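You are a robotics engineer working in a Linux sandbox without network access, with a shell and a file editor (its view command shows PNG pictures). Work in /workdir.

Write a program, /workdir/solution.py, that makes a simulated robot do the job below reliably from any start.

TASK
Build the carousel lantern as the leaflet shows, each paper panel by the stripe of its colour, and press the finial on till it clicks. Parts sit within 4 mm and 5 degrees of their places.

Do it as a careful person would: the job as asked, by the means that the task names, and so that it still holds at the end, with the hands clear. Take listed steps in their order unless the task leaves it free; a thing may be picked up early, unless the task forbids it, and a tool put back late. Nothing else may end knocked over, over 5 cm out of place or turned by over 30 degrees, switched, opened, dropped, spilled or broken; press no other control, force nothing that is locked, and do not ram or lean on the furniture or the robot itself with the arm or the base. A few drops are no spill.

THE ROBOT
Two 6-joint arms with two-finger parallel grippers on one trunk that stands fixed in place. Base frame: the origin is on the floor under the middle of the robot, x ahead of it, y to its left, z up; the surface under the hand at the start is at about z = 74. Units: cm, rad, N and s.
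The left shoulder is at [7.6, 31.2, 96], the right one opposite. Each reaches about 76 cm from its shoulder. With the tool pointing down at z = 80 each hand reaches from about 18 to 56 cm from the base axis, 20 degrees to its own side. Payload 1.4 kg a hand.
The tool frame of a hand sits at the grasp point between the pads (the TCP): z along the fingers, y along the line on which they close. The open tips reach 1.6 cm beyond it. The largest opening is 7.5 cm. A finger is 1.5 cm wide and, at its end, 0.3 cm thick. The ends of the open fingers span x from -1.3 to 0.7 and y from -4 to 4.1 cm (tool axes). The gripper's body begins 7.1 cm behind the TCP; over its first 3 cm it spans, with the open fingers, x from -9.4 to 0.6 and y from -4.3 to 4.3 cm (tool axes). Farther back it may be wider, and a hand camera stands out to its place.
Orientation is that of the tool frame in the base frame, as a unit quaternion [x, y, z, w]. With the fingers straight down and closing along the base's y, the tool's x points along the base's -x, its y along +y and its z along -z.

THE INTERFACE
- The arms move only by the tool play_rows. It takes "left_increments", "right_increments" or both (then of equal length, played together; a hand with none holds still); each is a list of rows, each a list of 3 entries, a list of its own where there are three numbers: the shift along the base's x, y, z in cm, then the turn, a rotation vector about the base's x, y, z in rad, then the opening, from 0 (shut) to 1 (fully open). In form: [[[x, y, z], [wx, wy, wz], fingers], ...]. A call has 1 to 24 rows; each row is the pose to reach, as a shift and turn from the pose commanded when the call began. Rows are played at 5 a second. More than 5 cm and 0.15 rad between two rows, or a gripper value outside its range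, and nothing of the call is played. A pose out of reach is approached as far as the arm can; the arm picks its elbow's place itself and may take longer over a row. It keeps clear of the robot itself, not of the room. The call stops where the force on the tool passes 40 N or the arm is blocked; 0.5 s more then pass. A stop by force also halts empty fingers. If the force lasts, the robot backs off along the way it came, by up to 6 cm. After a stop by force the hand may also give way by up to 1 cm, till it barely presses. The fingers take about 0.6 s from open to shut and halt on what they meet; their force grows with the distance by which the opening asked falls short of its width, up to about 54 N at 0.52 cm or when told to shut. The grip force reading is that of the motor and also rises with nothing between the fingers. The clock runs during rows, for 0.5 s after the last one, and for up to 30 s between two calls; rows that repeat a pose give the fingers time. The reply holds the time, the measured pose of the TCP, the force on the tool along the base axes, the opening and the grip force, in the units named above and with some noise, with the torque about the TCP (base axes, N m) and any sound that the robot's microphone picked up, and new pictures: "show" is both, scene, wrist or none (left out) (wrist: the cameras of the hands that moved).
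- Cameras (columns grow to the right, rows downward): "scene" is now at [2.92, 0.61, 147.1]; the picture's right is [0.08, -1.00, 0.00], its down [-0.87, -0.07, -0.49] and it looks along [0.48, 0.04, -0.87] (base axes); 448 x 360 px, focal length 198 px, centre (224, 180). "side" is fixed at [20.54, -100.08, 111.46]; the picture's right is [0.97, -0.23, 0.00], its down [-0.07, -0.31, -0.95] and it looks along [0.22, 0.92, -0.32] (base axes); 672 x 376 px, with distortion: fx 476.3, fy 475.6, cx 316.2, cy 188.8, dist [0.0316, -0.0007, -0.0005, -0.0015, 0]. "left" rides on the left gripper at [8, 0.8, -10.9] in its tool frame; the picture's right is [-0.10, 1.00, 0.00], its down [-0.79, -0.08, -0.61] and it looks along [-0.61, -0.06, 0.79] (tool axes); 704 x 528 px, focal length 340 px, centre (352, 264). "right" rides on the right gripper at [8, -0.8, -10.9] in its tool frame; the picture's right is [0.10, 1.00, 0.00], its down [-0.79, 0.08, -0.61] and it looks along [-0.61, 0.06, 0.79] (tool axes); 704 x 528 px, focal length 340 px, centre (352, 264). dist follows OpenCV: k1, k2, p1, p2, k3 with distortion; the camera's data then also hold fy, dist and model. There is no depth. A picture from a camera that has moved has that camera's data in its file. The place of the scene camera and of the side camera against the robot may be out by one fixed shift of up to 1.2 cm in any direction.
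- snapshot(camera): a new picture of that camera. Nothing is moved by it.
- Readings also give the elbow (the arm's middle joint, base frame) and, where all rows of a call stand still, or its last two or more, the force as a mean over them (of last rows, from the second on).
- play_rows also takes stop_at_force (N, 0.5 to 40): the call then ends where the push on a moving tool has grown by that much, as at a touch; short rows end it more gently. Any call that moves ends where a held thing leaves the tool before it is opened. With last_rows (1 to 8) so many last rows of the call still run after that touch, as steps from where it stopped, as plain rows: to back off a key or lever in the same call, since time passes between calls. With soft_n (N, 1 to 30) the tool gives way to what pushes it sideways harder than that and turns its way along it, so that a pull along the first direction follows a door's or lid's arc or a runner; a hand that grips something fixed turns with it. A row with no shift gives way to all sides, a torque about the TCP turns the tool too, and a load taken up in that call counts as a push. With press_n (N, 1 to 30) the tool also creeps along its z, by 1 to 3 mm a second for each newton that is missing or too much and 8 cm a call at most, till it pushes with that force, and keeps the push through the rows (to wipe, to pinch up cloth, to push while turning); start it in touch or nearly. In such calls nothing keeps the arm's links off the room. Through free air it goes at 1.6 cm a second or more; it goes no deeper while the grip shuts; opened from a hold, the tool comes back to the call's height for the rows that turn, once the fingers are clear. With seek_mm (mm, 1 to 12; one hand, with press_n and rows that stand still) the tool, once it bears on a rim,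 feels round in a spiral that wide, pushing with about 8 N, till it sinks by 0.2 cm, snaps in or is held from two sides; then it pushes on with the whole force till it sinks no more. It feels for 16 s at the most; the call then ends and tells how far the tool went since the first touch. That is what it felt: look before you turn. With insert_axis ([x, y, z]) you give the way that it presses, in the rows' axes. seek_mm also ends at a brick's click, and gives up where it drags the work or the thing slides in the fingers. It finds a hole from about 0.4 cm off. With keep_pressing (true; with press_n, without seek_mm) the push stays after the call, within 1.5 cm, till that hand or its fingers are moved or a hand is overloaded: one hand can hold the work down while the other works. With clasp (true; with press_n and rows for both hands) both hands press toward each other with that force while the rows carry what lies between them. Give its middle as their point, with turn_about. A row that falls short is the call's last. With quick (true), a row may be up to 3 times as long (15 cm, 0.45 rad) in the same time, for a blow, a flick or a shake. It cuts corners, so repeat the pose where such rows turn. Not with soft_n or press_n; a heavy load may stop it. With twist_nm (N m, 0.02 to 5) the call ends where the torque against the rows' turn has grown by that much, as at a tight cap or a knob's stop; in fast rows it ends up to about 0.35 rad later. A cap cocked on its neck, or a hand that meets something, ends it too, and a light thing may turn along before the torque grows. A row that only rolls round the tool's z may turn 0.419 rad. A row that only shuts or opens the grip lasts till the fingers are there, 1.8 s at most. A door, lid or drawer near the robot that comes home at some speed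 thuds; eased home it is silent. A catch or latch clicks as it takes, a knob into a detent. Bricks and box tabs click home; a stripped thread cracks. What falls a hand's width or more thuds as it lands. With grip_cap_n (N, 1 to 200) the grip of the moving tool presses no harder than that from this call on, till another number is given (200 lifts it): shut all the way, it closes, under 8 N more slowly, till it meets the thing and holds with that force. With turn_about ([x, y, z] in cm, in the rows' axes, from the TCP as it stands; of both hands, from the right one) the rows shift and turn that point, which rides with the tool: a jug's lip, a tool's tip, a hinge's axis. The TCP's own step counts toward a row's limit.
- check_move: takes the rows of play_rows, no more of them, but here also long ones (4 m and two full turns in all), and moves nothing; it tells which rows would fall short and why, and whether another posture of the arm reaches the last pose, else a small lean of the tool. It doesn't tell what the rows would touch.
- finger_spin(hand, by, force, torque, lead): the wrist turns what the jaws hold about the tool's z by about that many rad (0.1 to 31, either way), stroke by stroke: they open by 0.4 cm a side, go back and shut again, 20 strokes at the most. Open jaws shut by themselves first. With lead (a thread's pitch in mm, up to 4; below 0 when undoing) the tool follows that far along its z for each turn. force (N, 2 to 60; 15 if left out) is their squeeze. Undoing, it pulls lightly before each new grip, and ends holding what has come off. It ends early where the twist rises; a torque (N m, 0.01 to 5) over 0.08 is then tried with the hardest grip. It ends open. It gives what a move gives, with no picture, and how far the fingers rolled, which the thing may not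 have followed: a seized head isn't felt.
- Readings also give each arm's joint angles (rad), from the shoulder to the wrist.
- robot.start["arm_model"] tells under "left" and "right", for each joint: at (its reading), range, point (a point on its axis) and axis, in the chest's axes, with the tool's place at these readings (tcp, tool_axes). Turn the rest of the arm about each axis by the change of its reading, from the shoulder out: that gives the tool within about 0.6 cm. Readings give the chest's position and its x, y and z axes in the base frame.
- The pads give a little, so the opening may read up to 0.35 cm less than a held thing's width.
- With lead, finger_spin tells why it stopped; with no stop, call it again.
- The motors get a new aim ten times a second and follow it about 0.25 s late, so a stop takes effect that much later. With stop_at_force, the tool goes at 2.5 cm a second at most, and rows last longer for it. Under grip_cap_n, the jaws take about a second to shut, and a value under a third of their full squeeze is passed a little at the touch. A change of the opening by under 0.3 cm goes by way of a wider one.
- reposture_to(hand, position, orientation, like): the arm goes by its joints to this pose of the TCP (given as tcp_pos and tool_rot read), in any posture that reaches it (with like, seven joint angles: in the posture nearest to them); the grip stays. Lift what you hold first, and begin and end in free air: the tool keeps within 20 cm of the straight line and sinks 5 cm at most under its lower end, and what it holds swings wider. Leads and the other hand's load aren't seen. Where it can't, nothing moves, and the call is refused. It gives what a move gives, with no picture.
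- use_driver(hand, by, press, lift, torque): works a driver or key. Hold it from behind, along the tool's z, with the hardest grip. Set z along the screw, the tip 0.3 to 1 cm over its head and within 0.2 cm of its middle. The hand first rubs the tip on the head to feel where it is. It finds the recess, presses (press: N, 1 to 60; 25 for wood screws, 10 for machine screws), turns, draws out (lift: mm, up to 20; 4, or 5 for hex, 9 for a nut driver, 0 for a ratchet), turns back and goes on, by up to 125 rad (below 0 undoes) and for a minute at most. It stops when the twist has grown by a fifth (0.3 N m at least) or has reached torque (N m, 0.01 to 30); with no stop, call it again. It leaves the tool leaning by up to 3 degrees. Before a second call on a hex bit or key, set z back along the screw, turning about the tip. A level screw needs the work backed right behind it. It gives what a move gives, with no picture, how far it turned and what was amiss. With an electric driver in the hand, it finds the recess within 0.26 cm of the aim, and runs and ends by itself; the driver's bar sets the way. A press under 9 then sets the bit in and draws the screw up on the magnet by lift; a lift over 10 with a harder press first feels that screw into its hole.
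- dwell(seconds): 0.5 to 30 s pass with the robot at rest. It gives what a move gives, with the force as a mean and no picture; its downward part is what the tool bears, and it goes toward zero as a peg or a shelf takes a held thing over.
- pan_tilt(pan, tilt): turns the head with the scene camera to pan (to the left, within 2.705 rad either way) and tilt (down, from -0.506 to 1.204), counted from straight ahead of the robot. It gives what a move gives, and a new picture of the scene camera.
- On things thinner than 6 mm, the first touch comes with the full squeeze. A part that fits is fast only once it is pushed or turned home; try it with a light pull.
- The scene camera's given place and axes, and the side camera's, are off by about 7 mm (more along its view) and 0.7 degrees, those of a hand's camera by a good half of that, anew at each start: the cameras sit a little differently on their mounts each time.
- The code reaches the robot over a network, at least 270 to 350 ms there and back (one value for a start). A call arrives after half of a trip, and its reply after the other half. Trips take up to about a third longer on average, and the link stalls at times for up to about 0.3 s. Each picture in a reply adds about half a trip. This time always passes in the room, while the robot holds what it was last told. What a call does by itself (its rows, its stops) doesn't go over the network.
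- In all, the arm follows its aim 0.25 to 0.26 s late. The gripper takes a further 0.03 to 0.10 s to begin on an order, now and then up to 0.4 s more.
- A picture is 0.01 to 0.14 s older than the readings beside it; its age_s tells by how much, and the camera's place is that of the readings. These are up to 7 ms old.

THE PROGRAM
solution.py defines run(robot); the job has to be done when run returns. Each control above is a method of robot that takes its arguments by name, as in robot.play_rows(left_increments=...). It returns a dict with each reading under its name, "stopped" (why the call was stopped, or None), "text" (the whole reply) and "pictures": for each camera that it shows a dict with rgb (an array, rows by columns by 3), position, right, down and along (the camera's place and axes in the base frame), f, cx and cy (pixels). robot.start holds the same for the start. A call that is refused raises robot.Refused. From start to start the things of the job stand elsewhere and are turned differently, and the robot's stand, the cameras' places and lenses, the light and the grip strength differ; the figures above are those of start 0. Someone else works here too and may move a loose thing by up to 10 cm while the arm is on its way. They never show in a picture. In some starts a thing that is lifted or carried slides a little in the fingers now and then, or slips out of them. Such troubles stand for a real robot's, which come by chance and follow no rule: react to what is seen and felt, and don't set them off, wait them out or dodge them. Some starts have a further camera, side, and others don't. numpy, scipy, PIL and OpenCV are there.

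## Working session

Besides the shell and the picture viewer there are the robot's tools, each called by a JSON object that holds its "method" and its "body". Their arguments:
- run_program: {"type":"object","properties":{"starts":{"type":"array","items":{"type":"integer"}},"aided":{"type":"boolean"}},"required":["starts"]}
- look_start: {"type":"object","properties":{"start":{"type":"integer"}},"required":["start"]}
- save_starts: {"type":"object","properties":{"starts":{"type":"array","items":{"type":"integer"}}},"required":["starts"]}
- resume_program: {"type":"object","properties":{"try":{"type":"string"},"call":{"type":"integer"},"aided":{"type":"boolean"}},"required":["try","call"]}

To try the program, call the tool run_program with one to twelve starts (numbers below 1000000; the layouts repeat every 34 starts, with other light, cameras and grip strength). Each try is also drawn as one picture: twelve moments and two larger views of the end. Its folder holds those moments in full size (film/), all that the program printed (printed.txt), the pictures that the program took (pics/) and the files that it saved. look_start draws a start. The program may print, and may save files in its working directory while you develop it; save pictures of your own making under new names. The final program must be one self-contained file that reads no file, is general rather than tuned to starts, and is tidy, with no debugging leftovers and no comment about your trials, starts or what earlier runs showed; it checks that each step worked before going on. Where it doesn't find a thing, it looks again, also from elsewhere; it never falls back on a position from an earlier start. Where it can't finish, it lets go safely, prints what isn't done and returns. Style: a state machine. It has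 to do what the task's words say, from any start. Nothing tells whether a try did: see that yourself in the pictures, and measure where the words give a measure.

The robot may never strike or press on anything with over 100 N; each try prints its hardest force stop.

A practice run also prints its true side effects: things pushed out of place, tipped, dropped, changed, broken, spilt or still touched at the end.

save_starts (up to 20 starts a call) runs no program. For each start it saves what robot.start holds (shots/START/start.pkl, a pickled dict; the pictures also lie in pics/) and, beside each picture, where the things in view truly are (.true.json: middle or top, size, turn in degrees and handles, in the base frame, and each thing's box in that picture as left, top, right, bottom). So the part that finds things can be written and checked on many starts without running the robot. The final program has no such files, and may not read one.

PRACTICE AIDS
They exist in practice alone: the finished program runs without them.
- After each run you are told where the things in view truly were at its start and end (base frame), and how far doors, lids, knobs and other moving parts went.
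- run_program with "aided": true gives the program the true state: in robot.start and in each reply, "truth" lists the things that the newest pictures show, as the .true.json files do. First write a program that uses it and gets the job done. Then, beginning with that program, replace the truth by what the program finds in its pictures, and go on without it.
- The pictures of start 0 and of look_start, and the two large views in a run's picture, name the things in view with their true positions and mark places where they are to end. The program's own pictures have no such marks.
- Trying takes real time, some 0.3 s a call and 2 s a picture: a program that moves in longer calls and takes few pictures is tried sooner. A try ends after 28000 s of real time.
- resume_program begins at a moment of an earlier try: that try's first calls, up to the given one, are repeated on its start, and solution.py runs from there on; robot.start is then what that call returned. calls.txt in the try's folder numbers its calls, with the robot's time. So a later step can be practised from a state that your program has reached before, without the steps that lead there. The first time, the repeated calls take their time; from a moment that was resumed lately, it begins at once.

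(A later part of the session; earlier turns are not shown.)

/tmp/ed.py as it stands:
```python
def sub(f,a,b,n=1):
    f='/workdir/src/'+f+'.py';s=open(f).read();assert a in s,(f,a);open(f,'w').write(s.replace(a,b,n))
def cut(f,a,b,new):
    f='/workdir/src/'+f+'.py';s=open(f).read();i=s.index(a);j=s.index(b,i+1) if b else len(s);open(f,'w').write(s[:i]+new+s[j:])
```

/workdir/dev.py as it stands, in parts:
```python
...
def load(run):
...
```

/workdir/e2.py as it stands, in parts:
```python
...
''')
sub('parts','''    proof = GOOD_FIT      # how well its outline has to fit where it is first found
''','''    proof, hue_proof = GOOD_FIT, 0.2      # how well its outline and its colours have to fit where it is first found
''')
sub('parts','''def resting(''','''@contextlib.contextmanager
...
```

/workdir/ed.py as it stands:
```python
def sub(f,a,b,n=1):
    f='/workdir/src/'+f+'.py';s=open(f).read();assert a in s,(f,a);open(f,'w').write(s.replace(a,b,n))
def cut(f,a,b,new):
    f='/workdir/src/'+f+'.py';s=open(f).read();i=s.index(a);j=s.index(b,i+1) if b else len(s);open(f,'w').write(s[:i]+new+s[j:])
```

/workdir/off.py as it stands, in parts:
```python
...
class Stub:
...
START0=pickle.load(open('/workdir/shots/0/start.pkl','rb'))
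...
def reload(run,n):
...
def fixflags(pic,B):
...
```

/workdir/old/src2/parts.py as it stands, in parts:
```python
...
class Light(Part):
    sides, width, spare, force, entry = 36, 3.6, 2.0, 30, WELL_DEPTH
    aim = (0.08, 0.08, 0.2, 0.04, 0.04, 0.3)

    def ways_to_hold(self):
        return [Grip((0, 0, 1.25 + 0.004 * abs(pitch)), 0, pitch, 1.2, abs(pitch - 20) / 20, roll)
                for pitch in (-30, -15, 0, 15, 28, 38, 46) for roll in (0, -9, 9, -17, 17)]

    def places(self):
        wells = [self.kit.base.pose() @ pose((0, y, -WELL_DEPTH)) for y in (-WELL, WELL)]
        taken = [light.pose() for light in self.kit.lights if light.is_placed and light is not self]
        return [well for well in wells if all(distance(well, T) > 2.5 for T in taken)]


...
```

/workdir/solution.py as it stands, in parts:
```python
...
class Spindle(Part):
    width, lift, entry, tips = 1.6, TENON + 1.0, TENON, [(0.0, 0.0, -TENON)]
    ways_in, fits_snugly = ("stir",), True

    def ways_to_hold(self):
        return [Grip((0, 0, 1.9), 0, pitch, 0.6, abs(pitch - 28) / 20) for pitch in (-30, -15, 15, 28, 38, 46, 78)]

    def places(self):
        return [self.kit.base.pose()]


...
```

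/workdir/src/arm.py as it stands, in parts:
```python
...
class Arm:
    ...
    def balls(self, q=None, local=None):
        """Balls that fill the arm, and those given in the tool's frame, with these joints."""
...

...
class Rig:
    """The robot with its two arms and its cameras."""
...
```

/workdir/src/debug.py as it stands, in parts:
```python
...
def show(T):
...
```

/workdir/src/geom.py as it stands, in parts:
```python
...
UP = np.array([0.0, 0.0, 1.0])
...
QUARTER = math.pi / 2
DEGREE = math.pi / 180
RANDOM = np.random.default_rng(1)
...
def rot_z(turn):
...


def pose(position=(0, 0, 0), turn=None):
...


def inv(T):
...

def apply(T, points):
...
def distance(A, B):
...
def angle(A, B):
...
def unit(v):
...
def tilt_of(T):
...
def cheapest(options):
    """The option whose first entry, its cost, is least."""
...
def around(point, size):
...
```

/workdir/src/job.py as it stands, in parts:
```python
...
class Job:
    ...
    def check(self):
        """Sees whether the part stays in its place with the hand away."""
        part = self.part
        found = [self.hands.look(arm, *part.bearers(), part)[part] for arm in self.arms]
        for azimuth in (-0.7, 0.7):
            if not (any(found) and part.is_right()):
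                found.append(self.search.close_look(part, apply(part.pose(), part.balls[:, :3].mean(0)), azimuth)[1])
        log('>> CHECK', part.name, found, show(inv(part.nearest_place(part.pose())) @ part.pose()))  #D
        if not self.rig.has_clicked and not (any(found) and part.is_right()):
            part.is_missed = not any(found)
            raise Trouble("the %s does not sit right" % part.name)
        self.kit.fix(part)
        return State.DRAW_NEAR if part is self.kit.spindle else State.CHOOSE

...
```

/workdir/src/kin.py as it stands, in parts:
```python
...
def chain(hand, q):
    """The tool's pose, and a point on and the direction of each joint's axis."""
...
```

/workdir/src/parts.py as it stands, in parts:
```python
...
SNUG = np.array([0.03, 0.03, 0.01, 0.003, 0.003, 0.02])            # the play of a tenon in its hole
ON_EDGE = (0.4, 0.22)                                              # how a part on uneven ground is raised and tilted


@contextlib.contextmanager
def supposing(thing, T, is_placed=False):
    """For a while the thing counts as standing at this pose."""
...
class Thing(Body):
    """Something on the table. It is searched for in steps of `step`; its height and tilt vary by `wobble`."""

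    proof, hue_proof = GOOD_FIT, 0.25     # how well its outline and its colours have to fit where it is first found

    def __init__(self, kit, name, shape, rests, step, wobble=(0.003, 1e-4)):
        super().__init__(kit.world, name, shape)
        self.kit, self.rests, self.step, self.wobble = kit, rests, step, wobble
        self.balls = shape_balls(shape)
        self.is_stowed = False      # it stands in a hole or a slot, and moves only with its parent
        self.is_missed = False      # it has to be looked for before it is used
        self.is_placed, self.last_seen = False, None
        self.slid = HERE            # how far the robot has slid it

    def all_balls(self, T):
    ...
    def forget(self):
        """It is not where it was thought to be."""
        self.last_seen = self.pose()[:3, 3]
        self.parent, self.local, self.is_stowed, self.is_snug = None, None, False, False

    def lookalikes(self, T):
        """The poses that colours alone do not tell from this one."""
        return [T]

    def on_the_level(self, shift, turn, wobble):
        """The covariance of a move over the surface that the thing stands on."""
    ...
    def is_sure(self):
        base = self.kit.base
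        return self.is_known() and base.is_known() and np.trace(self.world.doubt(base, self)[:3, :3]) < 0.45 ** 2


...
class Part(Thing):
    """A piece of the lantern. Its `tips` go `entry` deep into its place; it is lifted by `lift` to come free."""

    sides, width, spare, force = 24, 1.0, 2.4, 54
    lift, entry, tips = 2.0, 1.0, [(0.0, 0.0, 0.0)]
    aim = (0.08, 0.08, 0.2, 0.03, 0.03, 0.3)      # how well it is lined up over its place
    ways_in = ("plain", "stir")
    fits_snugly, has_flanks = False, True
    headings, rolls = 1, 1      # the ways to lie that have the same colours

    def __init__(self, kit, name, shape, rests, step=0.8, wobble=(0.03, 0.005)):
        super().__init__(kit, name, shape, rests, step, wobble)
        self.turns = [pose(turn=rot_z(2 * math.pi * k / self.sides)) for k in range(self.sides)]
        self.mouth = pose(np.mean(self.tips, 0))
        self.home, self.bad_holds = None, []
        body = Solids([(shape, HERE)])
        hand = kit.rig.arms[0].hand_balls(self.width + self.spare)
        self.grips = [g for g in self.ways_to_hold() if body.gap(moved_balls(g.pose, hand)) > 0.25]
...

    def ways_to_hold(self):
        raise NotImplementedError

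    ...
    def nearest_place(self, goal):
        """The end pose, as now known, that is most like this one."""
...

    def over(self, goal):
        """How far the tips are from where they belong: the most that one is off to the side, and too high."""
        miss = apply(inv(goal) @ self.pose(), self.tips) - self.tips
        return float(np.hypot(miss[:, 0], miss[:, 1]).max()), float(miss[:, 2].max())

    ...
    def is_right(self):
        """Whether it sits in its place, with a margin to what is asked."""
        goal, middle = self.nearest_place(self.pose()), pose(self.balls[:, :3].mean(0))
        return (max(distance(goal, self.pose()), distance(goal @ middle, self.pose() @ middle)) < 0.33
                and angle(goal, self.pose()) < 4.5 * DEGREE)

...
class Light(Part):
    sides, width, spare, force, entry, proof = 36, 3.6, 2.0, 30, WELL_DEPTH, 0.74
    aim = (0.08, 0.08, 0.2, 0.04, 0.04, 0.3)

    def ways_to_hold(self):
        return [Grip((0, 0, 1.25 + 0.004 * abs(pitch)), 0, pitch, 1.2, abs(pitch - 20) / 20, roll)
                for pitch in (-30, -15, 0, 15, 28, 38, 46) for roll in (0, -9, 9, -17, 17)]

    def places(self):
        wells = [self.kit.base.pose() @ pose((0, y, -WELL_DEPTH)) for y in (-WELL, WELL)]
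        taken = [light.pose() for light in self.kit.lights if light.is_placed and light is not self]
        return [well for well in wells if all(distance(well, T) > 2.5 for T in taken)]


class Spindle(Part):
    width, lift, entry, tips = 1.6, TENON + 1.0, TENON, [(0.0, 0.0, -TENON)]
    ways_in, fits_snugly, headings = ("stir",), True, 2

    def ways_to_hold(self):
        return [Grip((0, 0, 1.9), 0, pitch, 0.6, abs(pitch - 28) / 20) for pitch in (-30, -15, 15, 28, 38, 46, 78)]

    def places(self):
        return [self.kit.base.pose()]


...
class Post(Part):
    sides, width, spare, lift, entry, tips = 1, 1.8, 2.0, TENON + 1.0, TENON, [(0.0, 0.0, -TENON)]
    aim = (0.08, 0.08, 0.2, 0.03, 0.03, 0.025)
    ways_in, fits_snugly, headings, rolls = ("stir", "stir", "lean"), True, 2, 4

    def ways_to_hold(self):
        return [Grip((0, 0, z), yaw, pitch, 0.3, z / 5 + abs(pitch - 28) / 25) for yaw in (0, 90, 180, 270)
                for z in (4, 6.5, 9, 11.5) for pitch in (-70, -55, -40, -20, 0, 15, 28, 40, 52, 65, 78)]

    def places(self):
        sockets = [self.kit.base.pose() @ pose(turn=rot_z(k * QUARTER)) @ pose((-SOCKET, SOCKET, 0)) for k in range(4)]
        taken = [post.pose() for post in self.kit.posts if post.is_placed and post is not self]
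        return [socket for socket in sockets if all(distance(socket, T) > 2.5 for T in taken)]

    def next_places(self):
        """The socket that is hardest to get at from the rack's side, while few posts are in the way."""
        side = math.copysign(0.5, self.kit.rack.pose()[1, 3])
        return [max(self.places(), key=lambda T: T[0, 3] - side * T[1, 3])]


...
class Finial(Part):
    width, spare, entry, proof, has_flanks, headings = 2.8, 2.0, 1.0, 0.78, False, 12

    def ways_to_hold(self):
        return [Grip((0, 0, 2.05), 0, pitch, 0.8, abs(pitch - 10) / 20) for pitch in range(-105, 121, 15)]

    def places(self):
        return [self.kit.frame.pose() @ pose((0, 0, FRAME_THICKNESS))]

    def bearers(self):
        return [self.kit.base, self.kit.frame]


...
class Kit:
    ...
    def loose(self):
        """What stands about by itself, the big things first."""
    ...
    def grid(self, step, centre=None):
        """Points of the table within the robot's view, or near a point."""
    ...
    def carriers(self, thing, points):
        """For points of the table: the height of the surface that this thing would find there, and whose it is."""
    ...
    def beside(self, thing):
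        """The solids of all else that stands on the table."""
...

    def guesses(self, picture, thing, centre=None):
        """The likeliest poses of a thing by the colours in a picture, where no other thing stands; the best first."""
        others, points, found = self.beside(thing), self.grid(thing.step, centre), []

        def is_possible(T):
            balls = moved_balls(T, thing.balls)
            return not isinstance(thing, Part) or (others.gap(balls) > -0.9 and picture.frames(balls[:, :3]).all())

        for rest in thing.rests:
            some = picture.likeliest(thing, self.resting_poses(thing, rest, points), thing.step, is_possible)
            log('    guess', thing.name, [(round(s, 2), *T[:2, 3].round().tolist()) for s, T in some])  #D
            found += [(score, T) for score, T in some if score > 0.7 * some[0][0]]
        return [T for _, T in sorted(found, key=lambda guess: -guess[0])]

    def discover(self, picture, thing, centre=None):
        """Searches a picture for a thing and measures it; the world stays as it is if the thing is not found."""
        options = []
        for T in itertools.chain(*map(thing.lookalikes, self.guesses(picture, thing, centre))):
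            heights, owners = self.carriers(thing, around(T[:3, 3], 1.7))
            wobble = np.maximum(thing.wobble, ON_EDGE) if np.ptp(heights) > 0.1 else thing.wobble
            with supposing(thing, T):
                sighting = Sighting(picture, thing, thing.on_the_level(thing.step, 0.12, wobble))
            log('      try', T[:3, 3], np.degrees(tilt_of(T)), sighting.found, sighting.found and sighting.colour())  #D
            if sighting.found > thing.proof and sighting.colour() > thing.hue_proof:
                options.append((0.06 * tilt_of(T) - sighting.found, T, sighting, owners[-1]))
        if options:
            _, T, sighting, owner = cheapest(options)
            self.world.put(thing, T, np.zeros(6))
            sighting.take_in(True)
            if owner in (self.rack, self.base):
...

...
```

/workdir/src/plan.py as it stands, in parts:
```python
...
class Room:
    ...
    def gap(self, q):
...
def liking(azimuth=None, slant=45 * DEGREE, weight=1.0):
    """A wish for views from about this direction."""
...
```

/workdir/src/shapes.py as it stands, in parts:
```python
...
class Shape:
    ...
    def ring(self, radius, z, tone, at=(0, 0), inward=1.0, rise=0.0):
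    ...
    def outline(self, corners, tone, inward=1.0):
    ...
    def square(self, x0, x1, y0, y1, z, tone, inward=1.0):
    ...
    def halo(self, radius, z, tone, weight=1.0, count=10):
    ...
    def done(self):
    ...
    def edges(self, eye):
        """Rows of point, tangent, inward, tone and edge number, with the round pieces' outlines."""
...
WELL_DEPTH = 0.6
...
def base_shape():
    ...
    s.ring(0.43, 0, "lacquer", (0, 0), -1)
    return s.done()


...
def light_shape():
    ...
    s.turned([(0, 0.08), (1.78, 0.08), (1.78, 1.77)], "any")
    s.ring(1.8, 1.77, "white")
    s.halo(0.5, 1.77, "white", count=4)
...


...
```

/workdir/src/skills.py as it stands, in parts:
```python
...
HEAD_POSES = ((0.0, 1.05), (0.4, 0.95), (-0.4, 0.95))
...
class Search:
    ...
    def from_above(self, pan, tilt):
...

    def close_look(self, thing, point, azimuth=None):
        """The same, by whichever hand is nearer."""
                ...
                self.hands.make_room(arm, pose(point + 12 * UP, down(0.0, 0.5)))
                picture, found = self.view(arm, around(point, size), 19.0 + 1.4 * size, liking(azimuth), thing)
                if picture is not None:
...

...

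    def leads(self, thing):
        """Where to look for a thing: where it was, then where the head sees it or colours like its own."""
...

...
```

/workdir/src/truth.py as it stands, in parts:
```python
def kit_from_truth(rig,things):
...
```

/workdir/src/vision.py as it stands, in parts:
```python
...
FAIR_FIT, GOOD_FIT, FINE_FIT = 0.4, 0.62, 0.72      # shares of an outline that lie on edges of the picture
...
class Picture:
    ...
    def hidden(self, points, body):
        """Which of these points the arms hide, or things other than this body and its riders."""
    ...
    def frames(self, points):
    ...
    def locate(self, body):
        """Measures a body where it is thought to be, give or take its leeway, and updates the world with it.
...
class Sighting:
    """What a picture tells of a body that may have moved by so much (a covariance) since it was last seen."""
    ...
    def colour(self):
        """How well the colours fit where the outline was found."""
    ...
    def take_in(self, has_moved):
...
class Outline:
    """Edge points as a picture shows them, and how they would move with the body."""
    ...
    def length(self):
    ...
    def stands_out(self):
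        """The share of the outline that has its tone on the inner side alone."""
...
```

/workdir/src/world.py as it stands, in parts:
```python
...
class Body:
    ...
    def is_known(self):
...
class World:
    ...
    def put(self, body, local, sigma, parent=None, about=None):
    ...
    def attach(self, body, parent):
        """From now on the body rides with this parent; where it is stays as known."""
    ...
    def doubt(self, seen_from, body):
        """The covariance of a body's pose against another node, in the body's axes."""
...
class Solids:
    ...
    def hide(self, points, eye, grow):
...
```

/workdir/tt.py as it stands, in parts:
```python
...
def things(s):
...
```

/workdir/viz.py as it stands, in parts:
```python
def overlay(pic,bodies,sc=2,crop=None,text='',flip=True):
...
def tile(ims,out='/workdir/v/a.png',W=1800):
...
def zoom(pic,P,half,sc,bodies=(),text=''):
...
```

View /workdir/v/a.png

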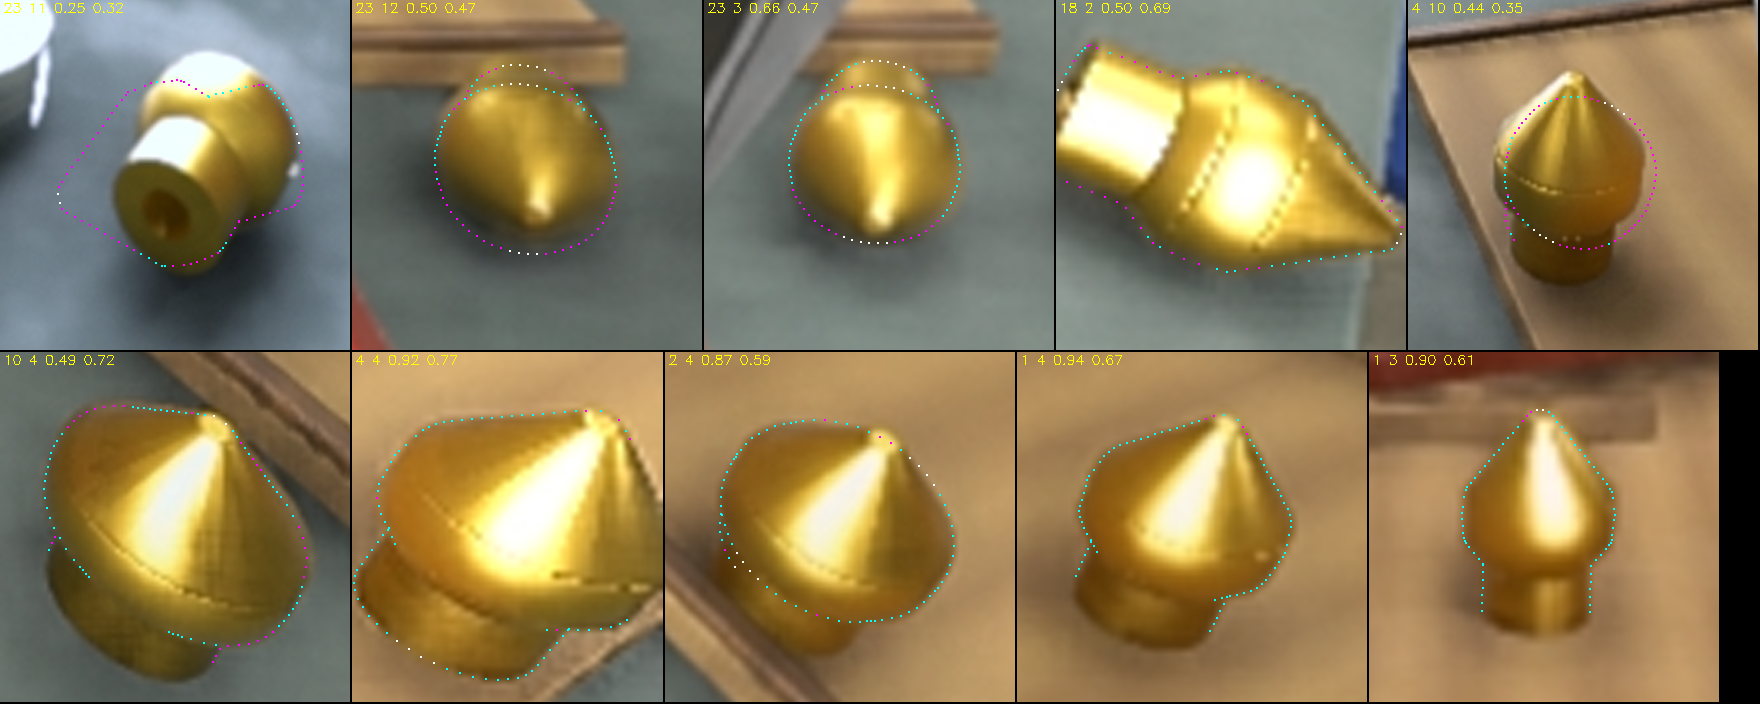

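```bash
cd /workdir; export OMP_NUM_THREADS=1 OPENBLAS_NUM_THREADS=1; cat > /tmp/e6.py <<'EOF'
exec(open('/workdir/ed.py').read())
cut('shapes','    s.ring(1.8, 1.77, "white")','    return s.done()','''    s.ring(1.8, 1.77, "paper")
    for tone in ("white", "paper"):
        s.halo(0.5, 1.77, tone, count=4)
        s.halo(1.3, 1.77, tone, count=8)
        s.halo(3.2, 1.0, tone, -1.0, 12)
''')
sub('parts','''    proof, hue_proof = GOOD_FIT, 0.25     # how well its outline and its colours have to fit where it is first found
''','''    proof = GOOD_FIT            # how well its outline has to fit where it is first found
    headings, rolls = 1, 1      # the ways to lie that look alike
''')
sub('parts','''    headings, rolls = 1, 1      # the ways to lie that have the same colours
''','')
sub('parts','''        self.is_placed, self.last_seen = False, None
''','''        self.is_placed, self.last_seen = False, None
        self.hint = None            # the merit and the direction of a first view that a second one has to bear out
''')
sub('parts','''        self.parent, self.local, self.is_stowed, self.is_snug = None, None, False, False

    def lookalikes(self, T):
        """The poses that colours alone do not tell from this one."""
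        return [T]
''','''        self.parent, self.local, self.hint, self.is_stowed, self.is_snug = None, None, None, False, False

    def middle(self, T=None):
        return apply(self.pose() if T is None else T, self.balls[:, :3].mean(0))

    def lookalikes(self, T):
        """The poses that colours alone do not tell from this one."""
        if tilt_of(T) < 1.0:
            return [T]
        middle = pose(self.middle(T))
        return [middle @ pose(turn=rot_z(2 * math.pi * k / self.headings)) @ inv(middle) @ T @ pose(turn=rot_z(n * QUARTER))
                for k in range(self.headings) for n in range(self.rolls)]

    def merit(self, sighting):
        """More than 0 where a sighting shows this thing."""
        return sighting.found - self.proof if sighting.found > self.proof and sighting.colour() > 0.25 else 0.0
''')
cut('parts','''    def lookalikes(self, T):
        if tilt_of(T) < 1.0:''','    def ways_to_hold(self):\n        raise','')
sub('parts','''        return self.is_known() and base.is_known() and np.trace(self.world.doubt(base, self)[:3, :3]) < 0.45 ** 2
''','''        return (self.is_known() and base.is_known() and self.hint is None
                and np.trace(self.world.doubt(base, self)[:3, :3]) < 0.45 ** 2)
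''')
sub('parts','''    width, spare, entry, proof, has_flanks, headings = 2.8, 2.0, 1.0, 0.78, False, 12
''','''    width, spare, entry, has_flanks, headings = 2.8, 2.0, 1.0, False, 12

    def merit(self, sighting):
        return sighting.found and 0.5 * (sighting.found + sighting.outline.stands_out() - 1.05)
''')
sub('parts','''        goal, middle = self.nearest_place(self.pose()), pose(self.balls[:, :3].mean(0))
        return (max(distance(goal, self.pose()), distance(goal @ middle, self.pose() @ middle)) < 0.33
''','''        goal = self.nearest_place(self.pose())
        return (max(distance(goal, self.pose()), np.linalg.norm(self.middle(goal) - self.middle())) < 0.33
''')
sub('parts','''    def over(self, goal):''','''    def is_like(self, T):
        """Whether it has about this pose."""
        return (np.linalg.norm(self.middle(T) - self.middle()) < 2.0
                and min(angle(T @ turn, self.pose()) for turn in self.turns) < 0.45)

    def over(self, goal):''')
cut('parts','    def discover(self','','''    def best_sighting(self, picture, thing, centre):
        """The best of all guesses by its outline: cost, pose, sighting and what the thing stands on."""
        options = []
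        for T in itertools.chain(*map(thing.lookalikes, self.guesses(picture, thing, centre))):
            heights, owners = self.carriers(thing, around(thing.middle(T), 1.7))
            wobble = np.maximum(thing.wobble, ON_EDGE) if np.ptp(heights) > 0.1 else thing.wobble
            with supposing(thing, T):
                sighting = Sighting(picture, thing, thing.on_the_level(thing.step, 0.12, wobble))
                merit = thing.merit(sighting)
            if merit > 0.0:
                log('      try', T[:3, 3], np.degrees(tilt_of(T)), sighting.found, merit)  #D
                options.append((0.06 * tilt_of(T) - merit, T, sighting, owners[-1]))
        return cheapest(options)

    def discover(self, picture, thing, centre=None):
        """Searches a picture for a thing and measures it; the world stays as it is if the thing is not found."""
        cost, *found = self.best_sighting(picture, thing, centre)
        if not found:
            return False
        (T, sighting, owner), hint = found, thing.hint
        before, ray = hint and thing.pose(), unit(T[:3, 3] - picture.camera.pose()[:3, 3])
        if hint and cost > hint[0] and distance(before, T) > 6.0:
            return False
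        self.world.put(thing, T, np.zeros(6))
        sighting.take_in(True)
        if owner in (self.rack, self.base):
            self.world.attach(thing, owner)
        is_borne_out = hint and thing.is_like(before) and ray @ hint[1] < 0.87 and min(cost, hint[0]) < -0.05
        thing.hint = (cost, ray) if thing.headings > 1 and not is_borne_out else None
        log('    FOUND', thing.name, sighting.found, cost, thing.hint is None, show(thing.pose()))  #D
        return True

    def spot(self, picture, thing):
        """Measures a thing where it is thought to be or, if it is loose and not there, nearby."""
        if not thing.is_known():
            return self.discover(picture, thing)
        if thing.hint and self.discover(picture, thing):
            return True
        found = picture.locate(thing)
        if found is False and thing in self.loose() and not thing.hint:
            return self.discover(picture, thing, thing.pose()[:3, 3])
        return found
''')
sub('parts','''    def guesses(self''','''    def free_spots(self, thing, step):
        """Points a little over the table and what lies on it, where there is room for a thing."""
        points, others = self.grid(step), self.beside(thing)
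        points[:, 2] = self.carriers(thing, points)[0] + 1.7
        return points[[others.gap(np.array([[*point, 0.0]])) > 1.0 for point in points]]

    def guesses(self''')
sub('parts','''        self.hint = None            # the merit and''','''        self.hint = None            # the cost and''')
sub('job','''self.search.close_look(part, apply(part.pose(), part.balls[:, :3].mean(0)), azimuth)''','''self.search.close_look(part, part.middle(), azimuth)''')
cut('skills','    def leads(self','','''    def leads(self, thing, chances):
        """Where to look for a thing: where it was, where the head sees colours like its own, and where it may hide."""
        if thing.is_known() or thing.last_seen is not None:
            yield thing.middle() if thing.is_known() else thing.last_seen
        picture = self.from_above(*HEAD_POSES[0])
        chances.rule_out(picture, 0.15, math.inf)
        if self.kit.discover(picture, thing):
            yield thing.middle()
        for k, T in itertools.zip_longest(range(14), self.kit.guesses(picture, thing)[:4]):
            if T is not None and chances.is_open(thing.middle(T)):
                yield thing.middle(T)
            yield from [chances.best_spot()] * (k > 0)

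    def bear_out(self, thing):
        """Views a thing from other sides until its pose is sure; false if it turns out not to be there."""
        for slant in (25, 55, 35, 60):
            if not thing.is_sure():
                azimuth = RANDOM.uniform(-1.0, 1.0) if thing.hint is None else math.atan2(*thing.hint[1][1::-1])
                azimuth -= math.copysign(1.1, azimuth)
                if self.close_look(thing, thing.middle(), azimuth, slant * DEGREE)[1] is False:
                    return False
        thing.hint = None
        return True

    def find(self, thing):
        """Follows the leads until the thing is found."""
        chances = Chances(self.kit, thing)
        for point in self.leads(thing, chances):
            log('find', thing.name, np.array(point))  #D
            picture, found = self.close_look(thing, point)
            if found and self.bear_out(thing):
                thing.is_missed = False
                return True
            if found is not None and thing.is_known() and isinstance(thing, Part):
                thing.forget()
            chances.note_try(point)
            if picture is not None:
                chances.rule_out(picture, 0.1, 42.0)
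        return False


class Chances:
    """How likely a thing that is not found is to be at each free spot of the table."""

    def __init__(self, kit, thing):
        self.thing, self.points = thing, kit.free_spots(thing, 3.0)
        middle, radius = ((42.0, 0.0), (22.0, 45.0)) if thing.last_seen is None else (thing.last_seen[:2], 14.0)
        self.weights = 1.0 / (1.0 + np.square((self.points[:, :2] - middle) / radius).sum(1) ** 3)
        self.tried = []

    def rule_out(self, picture, factor, reach):
        corners = np.vstack([around(point, 1.2) for point in self.points])
        seen = picture.frames(corners) & ~picture.hidden(corners, self.thing)
        near = np.linalg.norm(self.points - picture.camera.pose()[:3, 3], axis=1) < reach
        self.weights[near & (seen.reshape(-1, 5).mean(1) > 0.7)] *= factor

    def note_try(self, point):
        self.tried.append(point)
        self.weights[np.linalg.norm(self.points - point, axis=1) < 5.0] *= 0.3

    def is_open(self, point):
        return all(np.linalg.norm(point - other) > 4.0 for other in self.tried)

    def best_spot(self):
        return self.points[(self.weights ** 0.5 * (np.exp(-np.square(cdist(self.points, self.points) / 9.0)) @ self.weights)).argmax()]
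''')
sub('skills','''    def close_look(self, thing, point, azimuth=None):''','''    def close_look(self, thing, point, azimuth=None, slant=40 * DEGREE):''')
sub('skills','19.0 + 1.4 * size, liking(azimuth), thing)','19.0 + 1.4 * size, liking(azimuth, slant), thing)')
EOF
python /tmp/e6.py; cat src/truth.py
cat > t33.py <<'EOF'
exec(open('off.py').read())
import tt
log=lambda *a:None
for s in map(int,sys.argv[1:]):
  TH=tt.things(s);L=np.array([t['centre'] for t in TH if 'tea light' in t['name']]);out=''
  for n in range(2,14):
    pic,B=reload(f'014_{s}',n)
    fixflags(pic,B);kit=pic.kit
    for f in kit.lights: f.local=None;f.parent=None
    for k in kit.loose():
        if k.is_known(): pic.locate(k)
    vis=[i for i,c in enumerate(L) if pic.frames(around(c+.9*UP,1.8)).all() and pic.hidden(around(c+.9*UP,1.2),kit.lights[0]).mean()<.3 and np.linalg.norm(c-pic.camera.pose()[:3,3])<(45 if 'scene' not in pic.camera.name else 99)]
    got=[]
    for f in kit.lights:
        if kit.discover(pic,f):
            d=np.linalg.norm((L-f.middle())[:,:2],axis=1);got.append(int(d.argmin()) if d.min()<3 else 'FALSE%s'%f.middle().round())
    if vis or got: out+=f' {n}{"S" if "scene" in pic.camera.name else ""}:{vis}{got}'
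  print(s,out,flush=True)
EOF
(python t33.py 0 1 2 3 4 18 > /tmp/a.txt 2>&1 &  python t33.py 5 7 10 12 14 23 > /tmp/b.txt 2>&1; wait); cat /tmp/a.txt /tmp/b.txt
```

```text
def kit_from_truth(rig,things):
    kit=Kit(rig);w=rig.world;g=lambda n:[t for t in things if t['name']==n];flat=[.1,.1,.005,1e-4,1e-4,.01]
    P=lambda t,z,dy=90:pose([*t['centre'][:2],z],rot_z((t['yaw']+dy)*DEGREE))
    w.put(kit.base,P(g('lantern base')[0],BASE_TOP),flat)
    ps=sorted(g('grooved post'),key=lambda t:t['centre'][0]);sp=g('bamboo spindle')[0];R=P(dict(sp,yaw=ps[0]['yaw']),BOARD_TOP)@pose([-8.7,11.5,0]);w.put(kit.rack,R,flat)
    tx,ty=round((R[0,3]-1.5)/5)*5+21,round((R[1,3]+.5)/5)*5-32
    w.put(kit.table,pose([tx,ty,74]),[.3,.3,0,0,0,.003]);w.put(kit.leaflet,pose([tx+1,ty+2,74],rot_y(.5)),[1,1,0,0,0,.03])
    for b,t in zip(kit.lights,g('tea light')):
        T=P(t,t['centre'][2]-.9)
        if t['tilt']>8:
            u=inv(R)[:3,:3]@(T[:3,3]-R[:3,3]);u=np.sign(u)*(abs(u/[12.5,16.5,99])==abs(u/[12.5,16.5,99]).max());T=pose(t['centre'],rot(np.cross(UP,R[:3,:3]@u)*t['tilt']*DEGREE))@pose([0,0,-.9])
        w.put(b,T,[.2,.2,.1,.003+t['tilt']*.012,.003+t['tilt']*.012,.001])
        if t['centre'][2]>75.65: w.attach(b,kit.rack)
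    for t in g('carp carousel'): w.put(kit.carousel,P(t,t['centre'][2]+.67),[.2,.2,.3,.06,.06,.001])
    for t in g('top frame'): w.put(kit.frame,P(t,t['centre'][2]-.9),[.2,.2,.2,.04,.04,.02])
    for t in g('lotus finial'): w.put(kit.finial,P(t,t['centre'][2]-2) if t['tilt']<45 else pose(t['centre'],rot_z(t['yaw']*DEGREE)@rot_y(1.57))@pose([0,0,-2]),[.2,.2,.1,.005,.005,.001])
    tr=[t for t in g('bamboo board') if t['centre'][1]<0];w.put(kit.tray,P(tr[0],BOARD_TOP) if tr else pose([tx-19.5,ty-31,BOARD_TOP]),[.5,.5,.01,1e-4,1e-4,.03])
    return kit
0  5:[][1] 8:[1][1] 9S:[1][] 10:[]['FALSE[ 32. -60.  76.]', 'FALSE[ 25. -65.  75.]'] 11:[][1, 0] 12:[][1]
1  2:[][1] 3:[1][1] 4:[0][0] 6:[0][1, 0] 7:[0][0] 8:[][0] 9:[1][1] 10:[1][1] 11:[1][] 12:[1]['FALSE[61. -9. 75.]', 'FALSE[61. -6. 75.]'] 13:[1]['FALSE[62. -4. 75.]']
2  5:[0][1, 0] 7:[0][0] 8:[0][0] 9:[1][1] 10:[1][1] 11:[1][1] 12:[1][1] 13:[1][]
3  2:[][1] 3:[][1] 4:[1][1] 5:[][0, 1] 6:[1][0, 1] 7:[0][0, 1] 8:[][1, 0] 9:[][0] 10:[0][0] 11:[0][0] 12:[0, 1][1, 0] 13:[0, 1][1]
4  4:[0][0] 5:[][1, 0] 6:[0][0, 1] 7:[0][0] 8:[0][0] 9S:[0, 1][] 10:[][0, 1] 12:[0][0] 13:[0][0, 1]
18  2:[1][1] 3:[1][1] 5:[0][0] 6:[1][1] 8:[0][0] 9S:[0, 1][] 10:[]['FALSE[70. 14. 75.]'] 12:[0, 1][1, 0] 13:[0][0]
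5  5:[][0, 1] 6:[][1] 9:[][1] 10:[0, 1][1, 0] 11:[0][1] 12:[0][1, 1] 13:[0, 1][1]
7  3:[]['FALSE[66. -7. 75.]', 'FALSE[ 67. -29.  75.]'] 4:[][1, 0] 7:[][1] 8:[0, 1][0, 1] 9:[0, 1][1, 0] 10:[0][0] 11:[0][0] 12:[0][] 13:[]['FALSE[ 67. -14.  75.]']
10  2:[0][0] 3:[0][0] 6:[0][0] 8:[1][1] 9S:[0, 1][] 10:[][1] 11:[0][0] 12:[0][0, 1] 13:[0][1, 'FALSE[ 62. -16.  75.]']
12  2:[]['FALSE[68. 14. 75.]'] 5:[][0, 1] 7:[0][1, 0] 9S:[0, 1][] 10:[0, 1][1, 0] 11:[0, 1][1, 0] 12:[0][0, 1] 13:[0][0]
14  3:[][1] 5:[1][1] 6:[1][1] 8:[][1] 9S:[1][] 10:[][1] 11:[1][1] 12:[1][1]
23  2:[0][0] 3:[0][0] 4:[][0] 5:[][1] 6:[][1] 7:[1][1] 9S:[0, 1][] 11:[0][0] 12:[0][0]
```

```bash
cd /workdir; export OMP_NUM_THREADS=1 OPENBLAS_NUM_THREADS=1; cat > t34.py <<'EOF'
exec(open('off.py').read())
import tt
log=lambda *a:None
rec=[];_m=Thing.merit
def merit(s,S):
    m=_m(s,S)
    if m>0 and isinstance(s,Light):
        k=S.outline.edges[:,9]>0;o=Outline(S.picture,S.outline.edges[k],S.seen,1) if k.any() else None
        rec.append((S.picture.camera.pose()@S.seen,S.found,S.colour(),o.stands_out() if o else 0,S.outline.length(),S.outline.share))
    return m
Thing.merit=merit
R=[]
for s in map(int,sys.argv[1:]):
  TH=tt.things(s);L=np.array([t['centre'] for t in TH if 'tea light' in t['name']])
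  for n in range(2,14):
    pic,B=reload(f'014_{s}',n)
    fixflags(pic,B);kit=pic.kit
    for f in kit.lights: f.local=None;f.parent=None
    for k in kit.loose():
        if k.is_known(): pic.locate(k)
    rec.clear();kit.best_sighting(pic,kit.lights[0],None)
    for T,*v in rec: R.append((s,n,np.linalg.norm((L-T[:3,3])[:,:2],axis=1).min()<3,*v,kit.leaflet.is_known(),*T[:2,3]))
pickle.dump(R,open('/tmp/l%s.pkl'%sys.argv[1],'wb'))
EOF
(python t34.py 0 1 2 3 4 18  &  python t34.py 5 7 10 12 14 23 ; wait); python - <<'EOF'
import pickle,numpy as np
np.set_printoptions(precision=2,suppress=True,linewidth=170)
R=np.array(pickle.load(open('/tmp/l0.pkl','rb'))+pickle.load(open('/tmp/l5.pkl','rb')),float)
print('s n ok found colour stands len share leaflet x y');print(R[R[:,2]==0]);T=R[R[:,2]==1];print(len(T));print(np.percentile(T[:,3:8],[0,5,10,25,50,90],axis=0))
EOF
```

```text
s n ok found colour stands len share leaflet x y
[[  0.    10.     0.     0.81   0.39   0.5   84.79   0.99   1.    31.71 -59.92]
 [  0.    10.     0.     0.77   0.53   0.73  90.95   1.     1.    25.1  -65.15]
 [  1.    12.     0.     0.82   0.41   0.37  82.11   0.52   1.    61.76  -5.52]
 [  1.    12.     0.     0.81   0.38   0.42  95.07   0.62   1.    61.68  -7.95]
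 [  1.    13.     0.     0.77   0.5    0.5  107.34   0.69   1.    62.37  -9.07]
 [  1.    13.     0.     0.79   0.46   0.43  74.09   0.5    1.    62.34  -4.14]
 [  3.     3.     0.     0.76   0.34   0.    69.47   0.36   1.    63.09   0.23]
 [  7.     3.     0.     0.8    0.75   0.37  96.94   0.83   1.    66.56  -4.93]
 [  7.     3.     0.     0.81   0.7    0.05  64.67   0.41   1.    67.72  -0.96]
 [ 12.     2.     0.     0.77   0.84   0.13  77.16   0.59   1.    67.67  13.64]]
106
[[  0.76   0.38   0.17  50.26   0.4 ]
 [  0.8    0.5    0.23  73.53   0.47]
 [  0.86   0.54   0.3   92.11   0.63]
 [  0.9    0.71   0.52 108.49   0.74]
 [  0.95   0.79   0.82 146.93   0.92]
 [  0.99   0.99   1.   215.07   1.  ]]
```

```bash
cd /workdir; export OMP_NUM_THREADS=1 OPENBLAS_NUM_THREADS=1; python - <<'EOF'
exec(open('off.py').read())
import tt
print(sorted({t['name'] for s in range(34) for t in tt.things(s)}))
for s in range(34):
    print(s,[tuple(np.round(t['centre'][:2]).astype(int).tolist()) for t in tt.things(s) if t['name']=='tea light'],end='; ')
ims=[]
for r,n in [('014_0',10),('014_1',13)]:
    pic,B=reload(r,n);ims.append(overlay(pic,[B['leaflet'],B['table']],1.0,None,r))
tile(ims)
EOF
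```

```text
['bamboo board', 'bamboo spindle', 'blue paper panel', 'carp carousel', 'green paper panel', 'grooved post', 'lantern base', 'lotus finial', 'red paper panel', 'tea light', 'top frame', 'yellow paper panel']
0 [(55, 20), (24, 23)]; 1 [(44, 15), (29, -10)]; 2 [(32, 16), (25, 42)]; 3 [(26, 21), (54, 8)]; 4 [(43, 18), (30, 24)]; 5 [(30, 48), (31, 20)]; 6 [(32, 22), (72, 18)]; 7 [(29, 17), (36, 36)]; 8 [(44, 43), (34, -3)]; 9 [(25, 34), (29, 28)]; 10 [(30, -15), (38, 41)]; 11 [(28, 16), (57, 20)]; 12 [(30, 20), (31, 31)]; 13 [(47, 19), (66, 4)]; 14 [(61, 36), (34, 6)]; 15 [(32, -10), (31, 13)]; 16 [(26, 18), (25, 30)]; 17 [(56, -15), (30, 13)]; 18 [(30, 8), (33, -15)]; 19 [(33, 17), (64, 15)]; 20 [(25, -18), (25, 26)]; 21 [(20, 31), (60, 42)]; 22 [(30, 19), (74, 38)]; 23 [(24, -12), (26, 21)]; 24 [(70, 20), (46, 37)]; 25 [(22, 26), (24, 12)]; 26 [(36, 13), (71, 28)]; 27 [(32, 40), (60, 16)]; 28 [(33, 27), (30, -20)]; 29 [(62, 15), (39, 2)]; 30 [(36, -3), (36, 18)]; 31 [(33, -2), (30, 30)]; 32 [(37, 9), (25, 28)]; 33 [(66, 24), (28, 16)]; 
```

View /workdir/v/a.png

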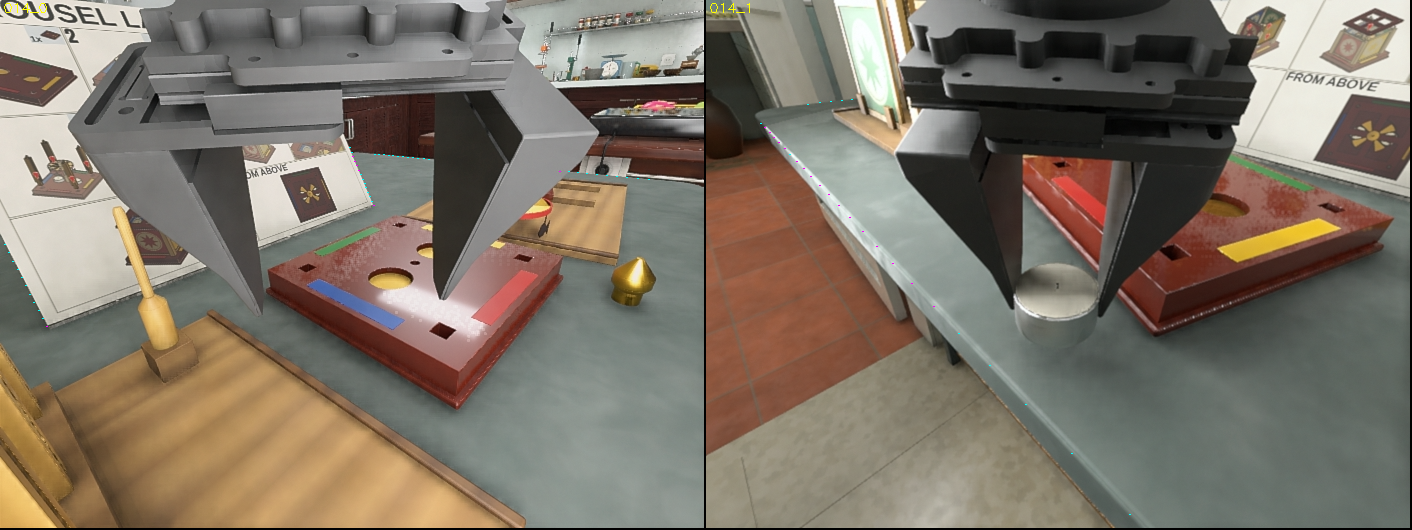

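```bash
cd /workdir; export OMP_NUM_THREADS=1 OPENBLAS_NUM_THREADS=1; cat > /tmp/e7.py <<'EOF'
exec(open('/workdir/ed.py').read())
sub('parts','''    headings, rolls = 1, 1      # the ways to lie that look alike
''','''    headings, rolls = 1, 1      # the ways to lie that look alike
    is_small = False            # it is easily mistaken, so it has to be found from near by and from two sides
''')
sub('parts','''        is_borne_out = hint and thing.is_like(before) and ray @ hint[1] < 0.87 and min(cost, hint[0]) < -0.05
        thing.hint = (cost, ray) if thing.headings > 1 and not is_borne_out else None
''','''        if not (hint and thing.is_like(before)):
            thing.hint = (cost, ray) if thing.is_small else None
        elif ray @ hint[1] < 0.9:
            thing.hint = None
''')
sub('parts','''    sides, width, spare, force, entry, proof = 36, 3.6, 2.0, 30, WELL_DEPTH, 0.74
''','''    sides, width, spare, force, entry = 36, 3.6, 2.0, 30, WELL_DEPTH
    proof, is_small = 0.76, True
''')
sub('parts','''    ways_in, fits_snugly, headings = ("stir",), True, 2
''','''    ways_in, fits_snugly = ("stir",), True
    headings, is_small = 2, True
''')
sub('parts','''    ways_in, fits_snugly, headings, rolls = ("stir", "stir", "lean"), True, 2, 4
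''','''    ways_in, fits_snugly = ("stir", "stir", "lean"), True
    headings, rolls, is_small = 2, 4, True
''')
sub('parts','''    width, spare, entry, has_flanks, headings = 2.8, 2.0, 1.0, False, 12
''','''    width, spare, entry, has_flanks = 2.8, 2.0, 1.0, False
    headings, is_small = 12, True
''')
sub('parts','''        for T in itertools.chain(*map(thing.lookalikes, self.guesses(picture, thing, centre))):
''','''        reach = SIGHT if thing.is_small else math.inf
        guesses = [T for T in self.guesses(picture, thing, centre) if distance(T, picture.camera.pose()) < reach]
        for T in itertools.chain(*map(thing.lookalikes, guesses)):
''')
sub('parts','''ON_EDGE = (0.4, 0.22)                                              # how a part on uneven ground is raised and tilted
''','''ON_EDGE = (0.4, 0.22)                                              # how a part on uneven ground is raised and tilted
SIGHT = 46.0                                                       # from how far a small part can be told
''')
sub('skills','chances.rule_out(picture, 0.1, 42.0)','chances.rule_out(picture, 0.1, SIGHT - 4.0)')
sub('skills','''        thing.hint = None
        return True

    def find''','''        return thing.hint is None

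    def find''')
sub('skills','false if it turns out not to be there.','false if it is not borne out.')
sub('skills','''            if found is not None and thing.is_known() and isinstance(thing, Part):''','''            if (found is not None or thing.hint) and thing.is_known() and isinstance(thing, Part):''')
EOF
python /tmp/e7.py;(python t33.py 0 1 2 3 4 18 > /tmp/a.txt 2>&1 &  python t33.py 5 7 10 12 14 23 > /tmp/b.txt 2>&1; wait); cat /tmp/a.txt /tmp/b.txt
```

```text
0  8:[1][1] 9S:[1][]
1  2:[][1] 3:[1][1] 4:[0][0] 6:[0][1] 7:[0][0] 8:[][0] 9:[1][1] 10:[1][1] 11:[1]['FALSE[61. -8. 75.]'] 12:[1]['FALSE[61. -6. 75.]', 'FALSE[61. -9. 75.]'] 13:[1]['FALSE[62. -4. 75.]']
2  5:[0][0] 7:[0][0] 8:[0][0] 9:[1][1] 10:[1][1] 11:[1][1] 12:[1][1] 13:[1][]
3  3:[][1] 4:[1][1] 6:[1][1] 7:[0][0] 9:[][0] 10:[0][0] 11:[0][0] 12:[0, 1][1, 0] 13:[0, 1][1]
4  4:[0][0] 6:[0][0] 7:[0][0] 8:[0][0] 9S:[0, 1][] 12:[0][0] 13:[0][0]
18  2:[1][1] 3:[1][1] 5:[0][0] 6:[1][1] 8:[0][0] 9S:[0, 1][] 12:[0, 1][1, 0] 13:[0][0]
5  9:[][1, 0] 10:[0, 1][1, 0] 11:[0][1] 12:[0][1, 1] 13:[0, 1][1]
7  7:[][1] 8:[0, 1][0, 1] 9:[0, 1][1, 0] 10:[0][0] 11:[0][0] 12:[0][] 13:[]['FALSE[ 67. -14.  75.]']
10  2:[0][0] 3:[0][0] 6:[0][0] 8:[1][1] 9S:[0, 1][] 10:[][1] 11:[0][0] 12:[0][0] 13:[0][0]
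12  3:[]['FALSE[68.  0. 75.]'] 7:[0][0] 9S:[0, 1][] 10:[0, 1][1, 0] 11:[0, 1][1, 0] 12:[0][0, 1] 13:[0][]
14  3:[][1] 5:[1][1] 6:[1][1] 8:[][1] 9S:[1][] 10:[][1] 11:[1][1] 12:[1][1]
23  2:[0][0] 3:[0][0] 4:[][0] 7:[1][1] 9S:[0, 1][] 11:[0][0] 12:[0][0]
```

```bash
cd /workdir; export OMP_NUM_THREADS=1 OPENBLAS_NUM_THREADS=1; python - <<'EOF'
exec(open('off.py').read())
import tt
log=lambda *a:None
for s in range(34):
    rig=Rig(Stub(START0));kit=kit_from_truth(rig,tt.things(s))
    for l in kit.lights+[kit.finial]:
        if l.is_known():
            d=l.middle()-kit.leaflet.pose()[:3,3]
            if d[0]>-9 and abs(d[1])<32: print(s,l.name,d[:2].round(1),l.middle().round(1))
ims=[]
for s,n in [(1,11),(1,12),(7,13),(12,3)]:
    pic,B=reload(f'014_{s}',n);fixflags(pic,B);kit=pic.kit
    for f in kit.lights: f.local=None;f.parent=None
    for k in kit.loose():
        if k.is_known(): pic.locate(k)
    f=kit.lights[0]
    if kit.discover(pic,f):
        print(s,n,f.middle(),apply(inv(kit.leaflet.pose()),f.middle()));ims.append(zoom(pic,f.middle(),50,4,[f,kit.leaflet],f'{s} {n}'))
tile(ims)
EOF
```

```text
0 tea light 1 [-6.7 30.2] [55.3 20.2 75.3]
3 tea light 2 [-8.3  8.2] [53.7  8.2 74.9]
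6 tea light 2 [ 4.8 23.1] [71.8 18.1 74.9]
11 tea light 2 [-5.4 30.4] [56.6 20.4 74.9]
13 tea light 2 [-6.5  3.8] [65.5  3.8 74.9]
19 tea light 2 [-2.9 25.3] [64.1 15.3 74.9]
26 tea light 2 [-1.  27.8] [71.  27.8 74.9]
27 tea light 2 [-2.4 26.1] [59.6 16.1 74.9]
29 tea light 1 [-5.  29.7] [62.  14.7 74.9]
33 tea light 1 [-0.9 28.7] [66.1 23.7 74.9]
1 11 [61.477 -8.436 74.915] [-2.972 -6.012 -0.488]
1 12 [61.472 -5.618 74.92 ] [-2.913 -3.23  -0.432]
```

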